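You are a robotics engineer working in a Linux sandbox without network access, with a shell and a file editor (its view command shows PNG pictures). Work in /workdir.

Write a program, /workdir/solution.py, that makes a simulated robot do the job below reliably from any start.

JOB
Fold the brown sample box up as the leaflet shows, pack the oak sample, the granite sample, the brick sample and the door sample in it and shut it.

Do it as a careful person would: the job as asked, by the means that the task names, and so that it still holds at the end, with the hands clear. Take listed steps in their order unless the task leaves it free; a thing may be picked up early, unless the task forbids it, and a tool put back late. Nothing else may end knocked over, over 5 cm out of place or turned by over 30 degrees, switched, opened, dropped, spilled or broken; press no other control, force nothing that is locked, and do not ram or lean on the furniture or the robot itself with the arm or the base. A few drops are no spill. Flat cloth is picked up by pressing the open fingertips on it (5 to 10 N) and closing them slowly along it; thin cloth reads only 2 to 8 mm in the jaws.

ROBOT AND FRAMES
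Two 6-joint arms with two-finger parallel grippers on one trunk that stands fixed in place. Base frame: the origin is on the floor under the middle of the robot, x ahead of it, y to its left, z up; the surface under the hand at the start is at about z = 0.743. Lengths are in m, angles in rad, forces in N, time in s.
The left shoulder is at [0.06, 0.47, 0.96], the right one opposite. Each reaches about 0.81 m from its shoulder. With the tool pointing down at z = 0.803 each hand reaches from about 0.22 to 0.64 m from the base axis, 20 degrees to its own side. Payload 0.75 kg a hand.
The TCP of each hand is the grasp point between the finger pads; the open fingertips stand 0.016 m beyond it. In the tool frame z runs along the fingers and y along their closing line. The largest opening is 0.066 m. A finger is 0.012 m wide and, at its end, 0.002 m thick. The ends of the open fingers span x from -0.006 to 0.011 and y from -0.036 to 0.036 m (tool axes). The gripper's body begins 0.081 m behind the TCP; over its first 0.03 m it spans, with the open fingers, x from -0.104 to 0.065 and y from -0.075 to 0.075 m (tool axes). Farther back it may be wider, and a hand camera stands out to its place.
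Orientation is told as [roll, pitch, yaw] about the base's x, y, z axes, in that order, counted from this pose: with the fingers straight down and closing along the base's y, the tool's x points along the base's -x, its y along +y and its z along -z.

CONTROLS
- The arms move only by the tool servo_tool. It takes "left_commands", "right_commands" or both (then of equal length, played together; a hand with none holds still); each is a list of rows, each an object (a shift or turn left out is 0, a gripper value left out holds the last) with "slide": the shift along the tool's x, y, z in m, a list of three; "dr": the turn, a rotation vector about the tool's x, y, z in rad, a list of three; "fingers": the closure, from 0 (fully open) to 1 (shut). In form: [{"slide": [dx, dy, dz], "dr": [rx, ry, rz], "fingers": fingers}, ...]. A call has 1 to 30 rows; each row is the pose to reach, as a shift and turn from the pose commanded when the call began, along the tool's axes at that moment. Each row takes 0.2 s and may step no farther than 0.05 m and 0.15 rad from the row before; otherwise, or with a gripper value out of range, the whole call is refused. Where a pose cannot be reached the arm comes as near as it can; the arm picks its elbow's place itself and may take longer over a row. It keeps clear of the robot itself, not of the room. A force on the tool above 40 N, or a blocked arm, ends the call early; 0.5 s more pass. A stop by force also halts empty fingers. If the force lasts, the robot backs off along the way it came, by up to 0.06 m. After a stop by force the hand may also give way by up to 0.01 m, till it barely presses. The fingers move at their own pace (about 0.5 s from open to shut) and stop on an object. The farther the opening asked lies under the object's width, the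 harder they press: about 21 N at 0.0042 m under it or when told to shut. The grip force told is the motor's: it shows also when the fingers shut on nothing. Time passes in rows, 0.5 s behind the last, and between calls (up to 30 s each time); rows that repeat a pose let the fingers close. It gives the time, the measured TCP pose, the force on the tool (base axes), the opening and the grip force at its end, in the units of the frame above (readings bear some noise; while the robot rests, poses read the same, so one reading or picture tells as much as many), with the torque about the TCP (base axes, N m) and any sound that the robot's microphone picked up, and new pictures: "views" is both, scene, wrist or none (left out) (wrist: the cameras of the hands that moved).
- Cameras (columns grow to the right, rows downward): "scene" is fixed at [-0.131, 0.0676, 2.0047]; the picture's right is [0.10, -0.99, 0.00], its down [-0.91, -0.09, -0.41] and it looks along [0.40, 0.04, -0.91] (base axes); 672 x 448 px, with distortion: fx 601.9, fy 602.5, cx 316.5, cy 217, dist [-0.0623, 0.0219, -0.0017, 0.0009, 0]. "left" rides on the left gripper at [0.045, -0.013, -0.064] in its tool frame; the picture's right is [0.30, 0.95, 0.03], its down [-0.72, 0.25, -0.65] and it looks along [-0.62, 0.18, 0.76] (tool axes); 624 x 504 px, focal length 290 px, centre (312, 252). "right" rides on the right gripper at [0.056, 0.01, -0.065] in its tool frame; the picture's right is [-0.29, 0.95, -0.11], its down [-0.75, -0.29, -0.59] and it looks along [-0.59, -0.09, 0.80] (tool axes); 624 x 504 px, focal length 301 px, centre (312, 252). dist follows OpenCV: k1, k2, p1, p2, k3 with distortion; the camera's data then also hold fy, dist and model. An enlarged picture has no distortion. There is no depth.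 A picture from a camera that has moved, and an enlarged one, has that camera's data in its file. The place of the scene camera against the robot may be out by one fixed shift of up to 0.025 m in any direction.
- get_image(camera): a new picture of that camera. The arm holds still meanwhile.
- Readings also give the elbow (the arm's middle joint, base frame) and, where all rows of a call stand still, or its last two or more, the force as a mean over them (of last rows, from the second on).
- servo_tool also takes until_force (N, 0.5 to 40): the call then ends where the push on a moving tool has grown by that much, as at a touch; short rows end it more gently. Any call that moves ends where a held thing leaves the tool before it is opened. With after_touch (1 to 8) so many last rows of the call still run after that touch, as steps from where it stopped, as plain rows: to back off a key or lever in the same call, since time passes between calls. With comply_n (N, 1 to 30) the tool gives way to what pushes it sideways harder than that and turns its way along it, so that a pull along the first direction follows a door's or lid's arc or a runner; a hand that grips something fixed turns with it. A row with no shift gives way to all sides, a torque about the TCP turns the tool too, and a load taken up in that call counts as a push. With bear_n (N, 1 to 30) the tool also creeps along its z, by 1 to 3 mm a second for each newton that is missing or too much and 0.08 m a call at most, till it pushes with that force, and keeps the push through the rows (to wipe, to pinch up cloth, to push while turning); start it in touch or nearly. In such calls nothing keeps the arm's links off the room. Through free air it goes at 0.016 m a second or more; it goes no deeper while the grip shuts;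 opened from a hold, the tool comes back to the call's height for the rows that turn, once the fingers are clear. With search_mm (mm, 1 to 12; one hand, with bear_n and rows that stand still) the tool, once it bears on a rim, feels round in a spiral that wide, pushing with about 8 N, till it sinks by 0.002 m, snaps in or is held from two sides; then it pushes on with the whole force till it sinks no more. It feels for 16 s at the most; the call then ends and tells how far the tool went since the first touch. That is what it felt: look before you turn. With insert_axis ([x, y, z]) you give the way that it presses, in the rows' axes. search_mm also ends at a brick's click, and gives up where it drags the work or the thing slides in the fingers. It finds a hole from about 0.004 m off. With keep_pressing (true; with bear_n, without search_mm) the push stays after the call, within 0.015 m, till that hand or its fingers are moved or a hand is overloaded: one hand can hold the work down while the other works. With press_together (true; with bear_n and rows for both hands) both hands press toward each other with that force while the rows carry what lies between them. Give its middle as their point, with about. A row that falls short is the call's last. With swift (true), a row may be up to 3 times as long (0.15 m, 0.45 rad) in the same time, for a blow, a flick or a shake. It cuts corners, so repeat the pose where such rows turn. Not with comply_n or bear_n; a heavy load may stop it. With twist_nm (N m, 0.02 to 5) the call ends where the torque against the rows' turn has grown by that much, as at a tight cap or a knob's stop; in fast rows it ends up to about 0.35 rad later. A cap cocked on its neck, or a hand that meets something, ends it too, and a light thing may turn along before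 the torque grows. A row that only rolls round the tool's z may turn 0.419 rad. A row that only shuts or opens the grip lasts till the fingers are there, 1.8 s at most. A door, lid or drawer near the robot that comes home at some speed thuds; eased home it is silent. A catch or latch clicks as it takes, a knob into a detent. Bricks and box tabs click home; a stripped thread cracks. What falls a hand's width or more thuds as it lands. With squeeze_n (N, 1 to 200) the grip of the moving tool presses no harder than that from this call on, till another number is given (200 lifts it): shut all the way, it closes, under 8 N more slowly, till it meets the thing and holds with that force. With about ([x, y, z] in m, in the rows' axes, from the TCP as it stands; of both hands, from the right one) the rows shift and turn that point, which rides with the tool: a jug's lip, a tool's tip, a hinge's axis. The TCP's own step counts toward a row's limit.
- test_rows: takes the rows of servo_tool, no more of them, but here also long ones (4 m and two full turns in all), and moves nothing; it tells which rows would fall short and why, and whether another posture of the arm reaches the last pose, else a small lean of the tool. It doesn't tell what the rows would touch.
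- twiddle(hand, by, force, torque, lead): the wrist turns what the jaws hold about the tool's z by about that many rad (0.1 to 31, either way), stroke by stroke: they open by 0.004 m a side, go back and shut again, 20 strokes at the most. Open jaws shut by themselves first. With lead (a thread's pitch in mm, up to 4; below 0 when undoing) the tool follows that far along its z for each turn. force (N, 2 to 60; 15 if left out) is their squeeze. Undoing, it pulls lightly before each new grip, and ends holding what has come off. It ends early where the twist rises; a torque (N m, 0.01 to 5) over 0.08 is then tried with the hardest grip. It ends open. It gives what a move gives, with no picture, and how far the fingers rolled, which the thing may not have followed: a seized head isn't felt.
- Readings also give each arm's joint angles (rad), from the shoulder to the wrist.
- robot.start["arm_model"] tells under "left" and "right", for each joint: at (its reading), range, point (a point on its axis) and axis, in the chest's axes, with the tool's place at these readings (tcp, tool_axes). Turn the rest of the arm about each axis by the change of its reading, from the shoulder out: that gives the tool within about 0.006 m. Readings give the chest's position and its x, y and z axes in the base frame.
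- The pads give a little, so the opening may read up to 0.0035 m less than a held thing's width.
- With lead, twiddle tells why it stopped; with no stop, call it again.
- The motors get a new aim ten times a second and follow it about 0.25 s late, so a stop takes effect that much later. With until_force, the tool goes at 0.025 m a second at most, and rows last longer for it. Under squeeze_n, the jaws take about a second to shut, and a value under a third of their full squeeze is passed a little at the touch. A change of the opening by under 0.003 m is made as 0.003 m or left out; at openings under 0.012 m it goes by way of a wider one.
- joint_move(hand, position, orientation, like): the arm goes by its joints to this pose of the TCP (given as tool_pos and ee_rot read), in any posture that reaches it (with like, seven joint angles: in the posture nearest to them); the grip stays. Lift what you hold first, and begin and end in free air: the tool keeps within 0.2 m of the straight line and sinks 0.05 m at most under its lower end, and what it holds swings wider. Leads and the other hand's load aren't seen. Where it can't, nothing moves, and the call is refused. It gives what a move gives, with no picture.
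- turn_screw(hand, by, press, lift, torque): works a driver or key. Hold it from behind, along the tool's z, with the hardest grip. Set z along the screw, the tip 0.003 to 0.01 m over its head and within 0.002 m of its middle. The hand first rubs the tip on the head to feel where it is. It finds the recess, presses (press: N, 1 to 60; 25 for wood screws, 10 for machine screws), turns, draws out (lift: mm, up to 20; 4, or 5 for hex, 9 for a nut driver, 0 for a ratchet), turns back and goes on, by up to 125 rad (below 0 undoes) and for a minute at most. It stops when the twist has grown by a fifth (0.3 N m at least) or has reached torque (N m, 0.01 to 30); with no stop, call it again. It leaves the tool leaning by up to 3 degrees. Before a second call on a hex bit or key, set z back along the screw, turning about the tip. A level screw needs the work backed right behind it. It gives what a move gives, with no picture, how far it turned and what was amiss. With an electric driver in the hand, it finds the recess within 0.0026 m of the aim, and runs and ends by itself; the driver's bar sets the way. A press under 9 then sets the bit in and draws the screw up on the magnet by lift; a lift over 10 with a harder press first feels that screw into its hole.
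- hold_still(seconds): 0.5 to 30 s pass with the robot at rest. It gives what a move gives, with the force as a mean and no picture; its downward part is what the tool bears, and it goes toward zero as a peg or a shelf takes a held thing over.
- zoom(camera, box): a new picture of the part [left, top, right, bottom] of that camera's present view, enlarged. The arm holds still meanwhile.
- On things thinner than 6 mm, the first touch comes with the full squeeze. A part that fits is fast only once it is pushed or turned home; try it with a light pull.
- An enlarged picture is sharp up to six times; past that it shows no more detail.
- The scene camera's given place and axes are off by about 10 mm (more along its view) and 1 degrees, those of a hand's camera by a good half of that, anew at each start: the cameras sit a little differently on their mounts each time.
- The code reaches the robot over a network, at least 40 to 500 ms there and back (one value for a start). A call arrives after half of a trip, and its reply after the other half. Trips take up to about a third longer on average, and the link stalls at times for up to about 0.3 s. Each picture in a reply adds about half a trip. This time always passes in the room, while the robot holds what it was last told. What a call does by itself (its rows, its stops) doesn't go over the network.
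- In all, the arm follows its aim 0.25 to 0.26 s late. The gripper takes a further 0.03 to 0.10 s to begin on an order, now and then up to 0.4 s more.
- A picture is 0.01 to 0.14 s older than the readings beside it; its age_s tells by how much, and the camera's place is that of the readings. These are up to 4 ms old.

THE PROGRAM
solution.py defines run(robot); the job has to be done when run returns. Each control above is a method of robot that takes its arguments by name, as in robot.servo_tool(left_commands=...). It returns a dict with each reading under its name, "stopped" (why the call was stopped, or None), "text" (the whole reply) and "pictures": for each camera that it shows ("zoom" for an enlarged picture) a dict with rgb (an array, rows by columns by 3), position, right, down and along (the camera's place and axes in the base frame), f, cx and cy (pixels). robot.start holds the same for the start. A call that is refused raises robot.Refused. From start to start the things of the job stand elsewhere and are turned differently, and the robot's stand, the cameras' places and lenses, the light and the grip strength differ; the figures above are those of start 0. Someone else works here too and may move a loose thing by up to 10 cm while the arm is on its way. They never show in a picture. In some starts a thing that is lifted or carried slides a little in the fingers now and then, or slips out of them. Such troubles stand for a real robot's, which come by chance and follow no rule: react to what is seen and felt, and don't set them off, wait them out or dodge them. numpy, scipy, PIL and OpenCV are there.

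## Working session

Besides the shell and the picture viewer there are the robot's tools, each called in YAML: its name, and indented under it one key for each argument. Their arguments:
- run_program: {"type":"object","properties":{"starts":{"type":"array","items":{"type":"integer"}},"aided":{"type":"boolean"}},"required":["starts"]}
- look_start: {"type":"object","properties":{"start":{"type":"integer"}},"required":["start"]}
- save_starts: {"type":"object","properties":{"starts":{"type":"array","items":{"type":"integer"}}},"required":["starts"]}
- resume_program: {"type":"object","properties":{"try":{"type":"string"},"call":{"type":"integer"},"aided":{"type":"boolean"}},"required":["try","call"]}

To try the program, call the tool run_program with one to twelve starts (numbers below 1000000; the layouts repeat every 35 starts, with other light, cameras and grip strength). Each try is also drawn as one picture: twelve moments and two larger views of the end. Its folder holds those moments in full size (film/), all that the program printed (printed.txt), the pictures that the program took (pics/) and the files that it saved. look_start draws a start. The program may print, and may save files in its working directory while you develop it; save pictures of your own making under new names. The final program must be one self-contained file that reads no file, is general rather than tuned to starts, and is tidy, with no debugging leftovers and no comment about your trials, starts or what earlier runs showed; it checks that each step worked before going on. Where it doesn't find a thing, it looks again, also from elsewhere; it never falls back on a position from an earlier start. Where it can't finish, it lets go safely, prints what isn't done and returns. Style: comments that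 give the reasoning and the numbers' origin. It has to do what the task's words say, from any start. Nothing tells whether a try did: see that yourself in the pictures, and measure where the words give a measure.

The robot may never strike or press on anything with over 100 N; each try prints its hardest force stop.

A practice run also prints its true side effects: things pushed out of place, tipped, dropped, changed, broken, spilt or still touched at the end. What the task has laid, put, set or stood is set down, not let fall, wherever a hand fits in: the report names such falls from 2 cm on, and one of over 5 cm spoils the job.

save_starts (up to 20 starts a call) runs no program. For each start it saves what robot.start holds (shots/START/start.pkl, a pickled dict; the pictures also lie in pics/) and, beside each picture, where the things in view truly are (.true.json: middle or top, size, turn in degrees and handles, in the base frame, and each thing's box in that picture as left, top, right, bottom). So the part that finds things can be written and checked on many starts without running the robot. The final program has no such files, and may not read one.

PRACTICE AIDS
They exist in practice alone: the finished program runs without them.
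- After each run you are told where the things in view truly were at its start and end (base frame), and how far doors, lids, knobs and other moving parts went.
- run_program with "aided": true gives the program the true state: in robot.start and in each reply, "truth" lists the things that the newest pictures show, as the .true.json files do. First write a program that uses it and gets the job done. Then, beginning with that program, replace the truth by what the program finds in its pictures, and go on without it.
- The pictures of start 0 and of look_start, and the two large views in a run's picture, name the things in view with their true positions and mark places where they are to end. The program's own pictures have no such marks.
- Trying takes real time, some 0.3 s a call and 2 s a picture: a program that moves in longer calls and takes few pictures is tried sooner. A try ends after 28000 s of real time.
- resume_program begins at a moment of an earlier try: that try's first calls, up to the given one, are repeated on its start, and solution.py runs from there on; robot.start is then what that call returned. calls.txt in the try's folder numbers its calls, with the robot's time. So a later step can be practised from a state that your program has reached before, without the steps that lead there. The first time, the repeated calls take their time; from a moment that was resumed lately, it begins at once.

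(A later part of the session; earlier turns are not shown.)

```bash
cd /workdir && cat src/p6* src/p7* src/p8* src/p9*
```

```text
# ---------------------------------------------------------------------------------------------------- planning

# Joint ranges to plan in: short of the stops, of a stretched elbow and of a straight wrist, which flips.
EASY_LOW, EASY_HIGH = np.array([-2.9, -1.7, -1.05, -2.4, 0.2, -2.9]), np.array([2.9, 1.15, 1.47, 2.4, 2.1, 2.9])
# A step can be done with the hand leaning along the crease, and with either finger outermost.
Style = namedtuple("Style", "lean flip")


def across(crease, style, point, direction, offset=0.0, along=0.0):
    """The pose of a hand that closes across a crease.  Seen along the crease, the hand stands in this direction
    from its fingertips, and the point lies offset from the middle between them, toward the smaller angles."""
    back, out = np.array([cos(direction), 0, sin(direction)]), np.array([sin(direction), 0, -cos(direction)])
    return crease @ hand_pose(np.array([point[0], along, point[1]]) - offset * out,
                              -back * cos(style.lean) - Y * sin(style.lean), style.flip * out)


def sweep(make, keys, n=8):
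    """Ways made from rows of values, with n even steps from each row to the next."""
    rows = [keys[0]] + [row for a, b in zip(keys, keys[1:]) for row in np.linspace(a, b, n + 1)[1:]]
    return [make(*row) for row in rows]


class Room:
    """What the hands and the box have to keep clear of, and how far the table is known to reach."""

    def __init__(self, blank):
        self.z, self.samples, self.ground = blank.z, [], blank.corners()[:, :2]
        # Till it is found, the leaflet is taken to stand right behind the blank.
        self.leaflet = Leaflet([*moved(blank.pose, 165 * X)[:2], blank.values[2]], blank.z)

    def bears(self, points):
        """The table is convex, so it reaches at least round all that has been seen to stand on it."""
        self.ground = cv2.convexHull(np.r_[self.ground, points[:, :2]].astype(np.float32))[:, 0].astype(float)

    def footing(self, points):
        """How far points are within the known table."""
        inward = unit(np.roll(self.ground, -1, 0) - self.ground) @ [[0, 1], [-1, 0]]
        return (points[..., :2] @ inward.T - (self.ground * inward).sum(1)).min(-1)

    def gap(self, points):
        """How far points are, at least, from the platform, the arms' feet, the leaflet and the samples."""
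        x, y, z = np.moveaxis(points, -1, 0)
        gaps = [np.maximum(x - PLATFORM_FRONT, np.maximum(z - PLATFORM_TOP, PLATFORM_UNDER - z)),
                np.maximum(np.hypot(x - SHOULDER["left"][0], abs(y) - SHOULDER["left"][1]) - 120, abs(z - 910) - 90)]
        x, y, z = np.moveaxis(moved(inv(self.leaflet.pose), points), -1, 0)
        before = (z * LEAFLET_BACK - x * LEAFLET_UP) / np.hypot(LEAFLET_BACK, LEAFLET_UP)
        gaps.append(np.maximum(before, np.maximum(abs(y) - LEAFLET_HALF, z - LEAFLET_UP)))
        for sample in self.samples:
            gaps.append((abs(moved(inv(sample.pose), points)) - sample.values[3:] * (0.5, 0.5, 1)).max(-1))
        return np.minimum.reduce(gaps)

    def leeway(self, arm, poses):
        """By how much a row of hand poses, or each of a stack of such rows, could be off before the hand comes
        within 10 mm of something or a joint leaves its easy range.  A radian counts as 150 mm."""
        q = posture(arm.side, poses) - arm.error[:6]
        swing = abs(np.diff(q, axis=-2)).max((-1, -2), initial=0)
        joints = np.minimum(np.minimum(q - EASY_LOW, EASY_HIGH - q).min((-1, -2)), 1.8 - swing)
        points = moved(poses, HAND_OUTLINE)
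        on_table = points[..., 2:, 2].min((-1, -2)) < self.z + 6
        return np.minimum(150 * joints, self.gap(points).min((-1, -2)) - 10) - 100 * on_table

    def standing(self, places, points):
        """The like for points of the box, in its own frame, with the box at these places."""
        bottom, points = (moved(lying(places, self.z), p) for p in (PANELS["bottom"].pieces[0], points))
        return np.minimum(self.gap(points).min(-1) - 8, self.footing(bottom).min(-1) + 10)

    def choose(self, arm, box, plan, leans, swept, can_turn):
        """The place of the box and the style that leave a step the most leeway, and that leeway.  Beyond 15 mm
        more is no better; then it counts not to lean the hand and not to move the box, or not far."""
        def with_edges(corners):
            return np.concatenate([np.linspace(corners[:-2:2], corners[2::2], 3, endpoint=False).reshape(-1, 3)])

        here, local = box.values[:3], inv(box.pose)
        yaws = range(-48, 49, 8) if can_turn else here[2:]
        places = np.r_[[here], grid(range(290, 531, 15), range(100, 521, 20), yaws)]
        shape = with_edges(np.concatenate(box.solids()))
        room = self.standing(places, np.concatenate([shape] + [moved(local @ T @ box.pose, shape) for T in swept]))
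        for share in (0.25, 0.5, 0.75):  # The way there may be as tight as the present place.
            passing = self.standing(here + share * (places - here), shape)
            room -= 100 * (passing < min(passing[0], 0) - 1)
        keep = (room > -8) | (np.arange(len(room)) == 0)
        places, room, options = places[keep], room[keep], []
        effort = np.r_[0, 9 + 0.02 * norm((places - here)[1:] * (1, 1, 5), axis=1)]
        for style in map(Style._make, product(leans, (1, -1))):
            ways = plan(box, style)
            ways = [ways[k] for k in sorted(set(np.linspace(0, len(ways) - 1, 12).round().astype(int)))]
            poses = lying(places, self.z)[:, None] @ local @ np.array([way.pose for way in ways])
            pressing = moved(poses[:, [way.press > 0 for way in ways]], HAND_OUTLINE[:2])
            leeway = np.minimum.reduce([room, self.leeway(arm, poses),
                                        self.footing(pressing).min((-1, -2), initial=99)])
            worth = np.minimum(3 * leeway, np.minimum(leeway, 15)) - 0.35 * abs(style.lean) - effort
            options.append((worth.max(), places[worth.argmax()], style, leeway[worth.argmax()]))
        return max(options, key=lambda option: option[0])[1:]
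# ------------------------------------------------------------------------------------- looking and getting ready

TABLE_ABOUT = 743.0
# Standpoints for calibration: the point of the blank to look at, the camera's offset from it and the hand's roll.
# They begin high, while the arm's error is unknown, and spread over the tilts and rolls that folding needs.
LEFT_STANDPOINTS = [((0, 60), (-90, 0, 330), 0), ((0, 0), (20, -60, 290), -40), ((0, 200), (-40, 90, 280), 40),
                    ((0, 260), (-20, -110, 200), 85), ((-70, 230), (70, 0, 190), 10), ((90, 200), (-140, 0, 170), -10),
                    ((100, 0), (20, 0, 190), 0), ((-100, 0), (-50, -30, 200), 25), ((0, -130), (0, 110, 200), -70),
                    ((0, -120), (-30, -110, 200), -110), ((60, -60), (-130, 0, 210), -170), ((0, 180), (0, 20, 230), -150)]
RIGHT_STANDPOINTS = [((0, -110), (-50, -140, 330), 70), ((0, -130), (-120, -200, 260), 30),
                     ((0, -130), (60, -200, 260), 110), ((0, -140), (0, -60, 240), 150),
                     ((0, -140), (-40, -100, 220), 0), ((0, -140), (0, -260, 220), 80)]


class Bench:
    """The robot at the table: what it knows of the things there, and how it looks and gets ready for a step."""

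    def __init__(self, robot):
        self.robot = robot
        self.left, self.right = Arm(robot, "left"), Arm(robot, "right")
        self.scene_eye = camera_pose(robot.start["pictures"]["scene"])
        self.box = self.room = None
        self.front_locked = False

    def travel(self, arm, T, width=None, holding=False):
        top = self.box.corners()[:, 2].max() if arm is self.left else 0
        arm.travel(T, max(top + 35, self.box.z + 70), width, holding)

    def park(self, arm):
        self.travel(arm, hand_pose([280, 440 if arm is self.left else -330, 970]), WIDEST)

    def picture(self, arm):
        return hand_view(arm, self.robot.get_image(camera=arm.side)["pictures"][arm.side])

    def scene(self, *earlier):
        """A view of the scene camera.  The arms are black, so with earlier pictures they can be taken out."""
        picture = self.robot.get_image(camera="scene")["pictures"]["scene"]
        view = View(picture, self.scene_eye)
        for other in earlier:
            view.rgb = np.where((other.rgb.sum(-1) > 1.15 * view.rgb.sum(-1))[..., None], other.rgb, view.rgb)
        view.hide_platform()
        return view

    def view_from(self, arm, target, offset, roll=0.0):
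        """Look at the target just past the fingertips, from as near to target + offset as there is room for."""
        sight, options = unit(22 * X - arm.mount[:3, 3] * (1, 0.5, 1)), []
        for change in grid(range(-120, 121, 30), range(-240, 121, 30), (0, 40, 80), (-30, 0, 30)):
            eye = target + offset + change[:3]
            R = (hand_pose(eye, target - eye, np.r_[polar(1, 90 + roll + change[3]), 0])[:3, :3]
                 @ hand_pose(eye, sight)[:3, :3].T)
            options.append((norm(change), pose(R, eye - R @ arm.mount[:3, 3])))
        change, poses = map(np.array, zip(*options))
        leeway = self.room.leeway(arm, poses[:, None])
        if leeway.max() < 15:
            raise Setback("there is no room to look from")
        self.travel(arm, poses[np.where(leeway < 15, np.inf, change).argmin()], WIDEST)
        return self.picture(arm)

    def find_blank(self):
        """Find the flat blank with the scene camera, anywhere within the left arm's reach."""
        views = [self.scene()]
        for arm, y in ((self.right, -330), (self.left, 440), (self.left, 200), (self.left, 650)):
            arm.travel(hand_pose([280, y, 1000]), 1000, WIDEST)
            if arm is self.right:
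                continue
            views.append(self.scene(*views))
            blank = Box(np.r_[380, 260, 0, np.zeros(len(CREASES))], TABLE_ABOUT)
            views[-1].seek_card(blank)
            blank = search(views[-1:], search(views[-1:], blank, 240, 60, 14, 4), 20, 6, 5, 1.5)
            fit = refine(views[-1:], blank, np.r_[20, 20, 5, blank.values[3:]], (8, 0.012))
            if fit.points > 120:
                return blank, views[-1]
        raise GiveUp("the flat box was not found")

    def sight_blank(self, arm, standpoints, sightings, touches):
        """Calibrate an arm on the flat blank, from standpoints given as (point of the blank, offset, roll)."""
        for point, offset, roll in standpoints:
            try:
                view = self.view_from(arm, moved(self.box.pose, (*point, 0)), offset, roll)
                sighting = sighting_of(self.box, arm, view)
            except Setback:
                continue
            if sighting:
                sightings.append(sighting)
                self.box = calibrate(list(dict.fromkeys((self.left, arm))), sightings, touches, self.box)
        if sum(sighting.arm is arm for sighting in sightings) < 4:
            raise GiveUp(f"the {arm.side} hand's camera does not make out the flat box")

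    def touch_blank(self, point):
        """The left arm's joint readings with its shut fingers resting on this point of the blank."""
        arm, at = self.left, moved(self.box.pose, (*point, CARD))
        self.travel(arm, hand_pose(at + 20 * Z), 0)
        for depth in range(0, 13, 3):
            arm.move(hand_pose(at - depth * Z), press=3, pace=5)
            if arm.reading("ft_force")[2] > 6:  # Friction alone reads as up to 4 N.
                return posture(arm.side, arm.read())
        raise Setback("the box was not felt where it was seen")

    def survey(self):
        """Find the blank, calibrate both arms and the scene camera on it, and find the leaflet and the samples."""
        self.box, scene = self.find_blank()
        self.room, sightings = Room(self.box), []
        self.sight_blank(self.left, LEFT_STANDPOINTS, sightings, [])
        touches = [self.touch_blank(point) for point in ((60, 200), (20, 0), (80, -60))]
        self.box = calibrate([self.left], sightings, touches, self.box)
        scene = self.scene(scene)
        scene.seek_card(self.box)
        seen = search([scene], search([scene], self.box, 80, 6, 8, 2), 10, 3, 4, 1)
        fit = refine([scene], seen, np.r_[20, 20, 5, seen.values[3:]], (8, 0.012))
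        scene.eye = self.scene_eye = self.box.pose @ inv(fit.thing.pose) @ fit.eyes[0]
        for sighting in sightings:
            sighting.view.eye = sighting.arm.camera(sighting.q)
        self.room = Room(self.box)
        views = [scene] + [sighting.view for sighting in sightings]
        leaflet, agreement = find_leaflet(views, [view.colours_round(self.box) for view in views], self.box)
        if agreement > 0.5:
            self.room.leaflet = leaflet
        self.room.bears(self.room.leaflet.corners())
        self.park(self.left)
        self.sight_blank(self.right, RIGHT_STANDPOINTS, sightings, touches)
        self.sightings, self.scene_view = sightings, self.scene(scene)
        self.park(self.right)

    def look(self, *unsure, focus=(0, 0, 20), offsets=((-100, -60, 260), (40, 70, 260))):
        """Measure the box from two sides; if it is not made out, from higher up as well."""
        target, views = moved(self.box.pose, focus), []
        for group in (offsets, ((-60, 100, 400), (-60, -100, 400))):
            for offset in sorted(group, key=lambda offset: norm(target + offset - self.left.aim()[:3, 3])):
                views.append(self.view_from(self.left, target, offset, self.box.values[2]))
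            fit = measure(views, self.box, unsure)
            if fit.points > 60 and fit.share > 0.6:
                self.box = fit.thing
                return views
        raise Setback("the box does not look as it should")

    def hover(self, way):
        """Go to the first point of a step, and see that nobody has moved the box meanwhile."""
        self.travel(self.left, way.pose, way.width)
        view = self.picture(self.left)
        view.seek_card(self.box)
        fit = refine([view], self.box, np.r_[2, 2, 0.5, 2 * (self.box.values[3:] != 0)], (1.5, 0.005), (12, 6))
        return fit

    def pinch(self, thinnest=0.8, thickest=5.0):
        self.left.squeeze = 200
        self.left.fingers(0)
        if not thinnest < self.left.opening() < thickest:
            raise Setback("the fingers have not got hold of the card")

    def handles(self):
        """Hand poses, in the box's frame, that hold it by a standing wall."""
        walls = [(side, 0) for side in ("near side", "far side") if self.box[side] > 70]
        return [inv(self.box.pose) @ across(self.box.crease(wall), Style(0, flip), (middle, 33), 89)
                for (wall, middle), flip in product([("front wall", -3.5)] if self.front_locked else walls, (1, -1))]

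    def slide_to(self, place):
        """Slide the box over the table: by a wall, or else under the fingertips, which cannot turn it."""
        arm, ends = self.left, lying([self.box.values[:3], place], self.box.z)
        if self.handles():
            start, goal = ends @ max(self.handles(), key=lambda hold: self.room.leeway(arm, ends @ hold))
            self.hover(Way(raised(start, 40), 40))
            arm.move(start, pace=10)
            self.pinch(thickest=12)
            arm.move(goal, pace=14)
            arm.fingers(36)
        else:
            start, goal = ends @ hand_pose((20, 0, CARD))
            self.hover(Way(raised(start, 15), WIDEST))
            arm.move(start, press=6, pace=5)
            arm.move(goal, press=12, pace=10)
        self.box.values[:3] = place
        arm.rise(45, pace=12)

    def approach(self, plan, leans=(0,), swept=lambda box: [], **looking):
        """Put the box where there is room for the ways plan(box, style), and for the box under the motions
        swept(box), and go to the first of these ways.  Returns the style."""
        for _ in range(3):
            place, style, leeway = self.room.choose(self.left, self.box, plan, leans, swept(self.box),
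                                                    can_turn=bool(self.handles()))
            if leeway < -7:
                break
            if np.array_equal(place, self.box.values[:3]):
                self.hover(plan(self.box, style)[0])
                return style
            self.slide_to(place)
            self.look(**looking)
        raise Setback("there is no room for this step")
# ----------------------------------------------------------------------------------------------------- folding

LEANS = (0, -8, 8, -16, 16, -24, 24)


def rest_angle(bent_to):
    """Where a crease stays once it has been bent this far: it is elastic up to about 12 degrees, and keeps
    some 0.63 of the rest."""
    return 0.63 * (bent_to - 11)


class Folder(Bench):
    """The ways of folding.  The box weighs next to nothing, so in each the table takes the counter force."""

    def flap_focus(self, name):
        return dict(focus=PANELS[name].crease[:3, 3] * (0.5, 0.85, 1))

    def lean_share(self, style):
        """Which fingertip bears the hand: 1 for the outer one alone, -1 for the inner one."""
        axes, force = self.left.at()[:3, :3], self.left.reading("ft_force")
        torque = 1e3 * self.left.reading("torque") - np.cross(TIP_BEYOND_TCP * axes[:, 2], force)
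        return torque @ np.cross(style.flip * axes[:, 1], Z) / max(force[2], 12) / (self.left.opening() / 2)

    def pry_up(self, name):
        """Start a flap that lies flat.  One fingertip stands behind its crease, the other on the table at its
        edge; they squeeze, and as the hand leans over the crease, friction takes the edge along."""
        arm, width, press = self.left, PANELS[name].width, 22
        wide = min(WIDEST, width + 14)
        tilt = -np.degrees(CARD / wide) - 1

        def way(box, style, tilt, opening, grip=None, press=press):
            foot = (width + 4.5 - wide - max(tilt, 0) / 15, CARD / 2)
            return Way(across(box.crease(name), style, foot, 90 + tilt, -opening / 2), grip, press)

        def plan(box, style):
            ways = [way(box, style, t, wide) for t in (tilt, 15, 30, 45)]
            return [Way(raised(ways[0].pose, 25), wide)] + ways

        style = self.approach(plan, LEANS[:5], **self.flap_focus(name))
        at = partial(way, self.box, style)
        arm.squeeze = 15
        arm.move(raised(at(tilt, wide).pose, 7), pace=6)
        arm.settle()
        arm.follow([at(tilt, wide, press=3)], pace=4)
        # The outer fingertip lands first.  Lean back till the inner one bears most: then both are down.
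        for _ in range(8):
            arm.follow([at(tilt, wide)], pace=4, planted=True)
            share = self.lean_share(style)
            if share < -0.35:
                break
            tilt += 0.8 + 0.6 * min(share, 1)
        arm.follow([at(tilt, wide - d, width - 3) for d in (1, 3, 4.5, 4.5, 4.5)], planted=True)
        held = arm.opening()
        ws = sweep(at, [(tilt, held), (45, held)], 14)
        for k in range(0, 15, 3): arm.follow(ws[k:k + 3]); self.robot.get_image(camera="left"); self.robot.say("tilt", self.robot.ang, self.robot.last["left_ft_force"], arm.opening())
        arm.follow(sweep(lambda tilt, press: at(tilt, held, None, press), [(45, press), (22, 8)], 6))
        arm.fingers(WIDEST)
        arm.rise(30, pace=8)
        self.box[name] = 18

    def bend(self, name, top):
        """Pull a started flap upright between the closing fingers, and bend it over to the angle top."""
        arm, width = self.left, PANELS[name].width

        def stages(box, style):
            crease, start = box.crease(name), min(box[name], 90)
            depth = min(14, width * sin(start))
            radius = width - depth

            def wedge(angle, spare):
                # The outer finger lies against the flap's edge, the inner one's tip on its face.
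                opening = CARD + depth / np.tan(np.radians(angle))
                tip = polar(width, angle, CARD / 2) - (0, depth)
                return Way(across(crease, style, tip, 90, min(opening, WIDEST - max(spare, 0)) / 2), opening + spare)

            def over(angle, direction, opening, grip, press):
                return Way(across(crease, style, polar(radius, angle, CARD / 2), direction, opening / 2), grip, press)

            # Leaning past 135 degrees, the hand would meet the table.  From there on the fingers open and the
            # upper one presses the flap down while the hand comes upright again.
            keys = [(90, 90, CARD, 0, 0), (min(top, 141), min(top, 135), CARD, 0, 4)]
            if top > 141:
                keys += [(143, 120, 20, 20, 7), (min(top, 150), 100, 24, 24, 8), (top, 92, 24, 24, 8),
                         (top, 92, 24, 24, 8), (140, 100, 24, 24, 5), (120, 110, 20, 20, 2), (98, 98, 20, 20, 0)]
            else:
                keys += [keys[-1], (rest_angle(top) + 5, rest_angle(top) + 5, CARD, 0, 0)]
            spare = 12 if start < 60 else 28
            return ([Way(raised(wedge(start, spare).pose, 25), wedge(start, spare).width)],
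                    sweep(wedge, [(start, spare), (start, -3)], 3) + sweep(wedge, [(start, -3), (90, -3)], 20),
                    sweep(over, keys))

        style = self.approach(lambda *how: sum(stages(*how), []), LEANS, **self.flap_focus(name))
        _, upright, over = stages(self.box, style)
        arm.squeeze = 200
        arm.settle()
        arm.follow(upright, pace=6)
        self.pinch()
        self.box[name] = rest_angle(top)
        arm.follow(over)
        arm.fingers(34)
        arm.move(arm.aim() @ shift(-35 * Z), pace=12)

    def turn_ear(self, name, top):
        """Take an ear from above and turn it in, pressing down so that the box does not turn along."""
        def stages(box, style):
            crease = box.crease(name)
            up = np.sign(crease[2, 1])

            def way(angle, press, above=0, grip=0):
                return Way(crease @ turn(Y, -angle) @ hand_pose((33, up * (11 + above), 0), -up * Y, style.flip * Z),
                           grip, press)

            rest = rest_angle(top) + 2
            return ([way(box[name], 0, 30, 28), way(box[name], 0, 0, 28)],
                    sweep(way, [(box[name], 0), (box[name], 20)], 5) + sweep(way, [(box[name], 20), (top, 20)], 26)
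                    + sweep(way, [(top, 20), (top, 20), (rest, 20), (rest, 0)]))

        style = self.approach(lambda *how: sum(stages(*how), []))
        down, round_ = stages(self.box, style)
        self.left.follow(down, pace=8)
        self.left.settle(2)
        self.pinch()
        self.box[name] = rest_angle(top)
        self.left.follow(round_)
        self.left.fingers(30)
        self.left.rise(35, pace=12)
class Job(Folder):
    def fold_flap(self, name, low, high):
        top = 11 + (low + high) / 2 / 0.63
        for _ in range(6):
            if self.box[name] >= low:
                return
            if self.box[name] < 12:
                self.pry_up(name)
                self.look(name, **self.flap_focus(name))
            else:
                self.bend(name, top)
                self.look(name, **self.flap_focus(name))
                top += ((low + high) / 2 - self.box[name]) / 0.63

    def fold_ear(self, name, low=78, high=88):
        top = 16 + (low + high) / 2 / 0.63
        for _ in range(3):
            if self.box[name] >= low:
                return
            self.turn_ear(name, top)
            self.look(name)
            top = min(160, top + ((low + high) / 2 - self.box[name]) / 0.63)

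    def steps(self):
        return [self.survey,
                partial(self.fold_flap, "far side", 83, 91), partial(self.fold_flap, "near side", 83, 91),
                partial(self.fold_ear, "far front ear"), partial(self.fold_ear, "near front ear")]
```

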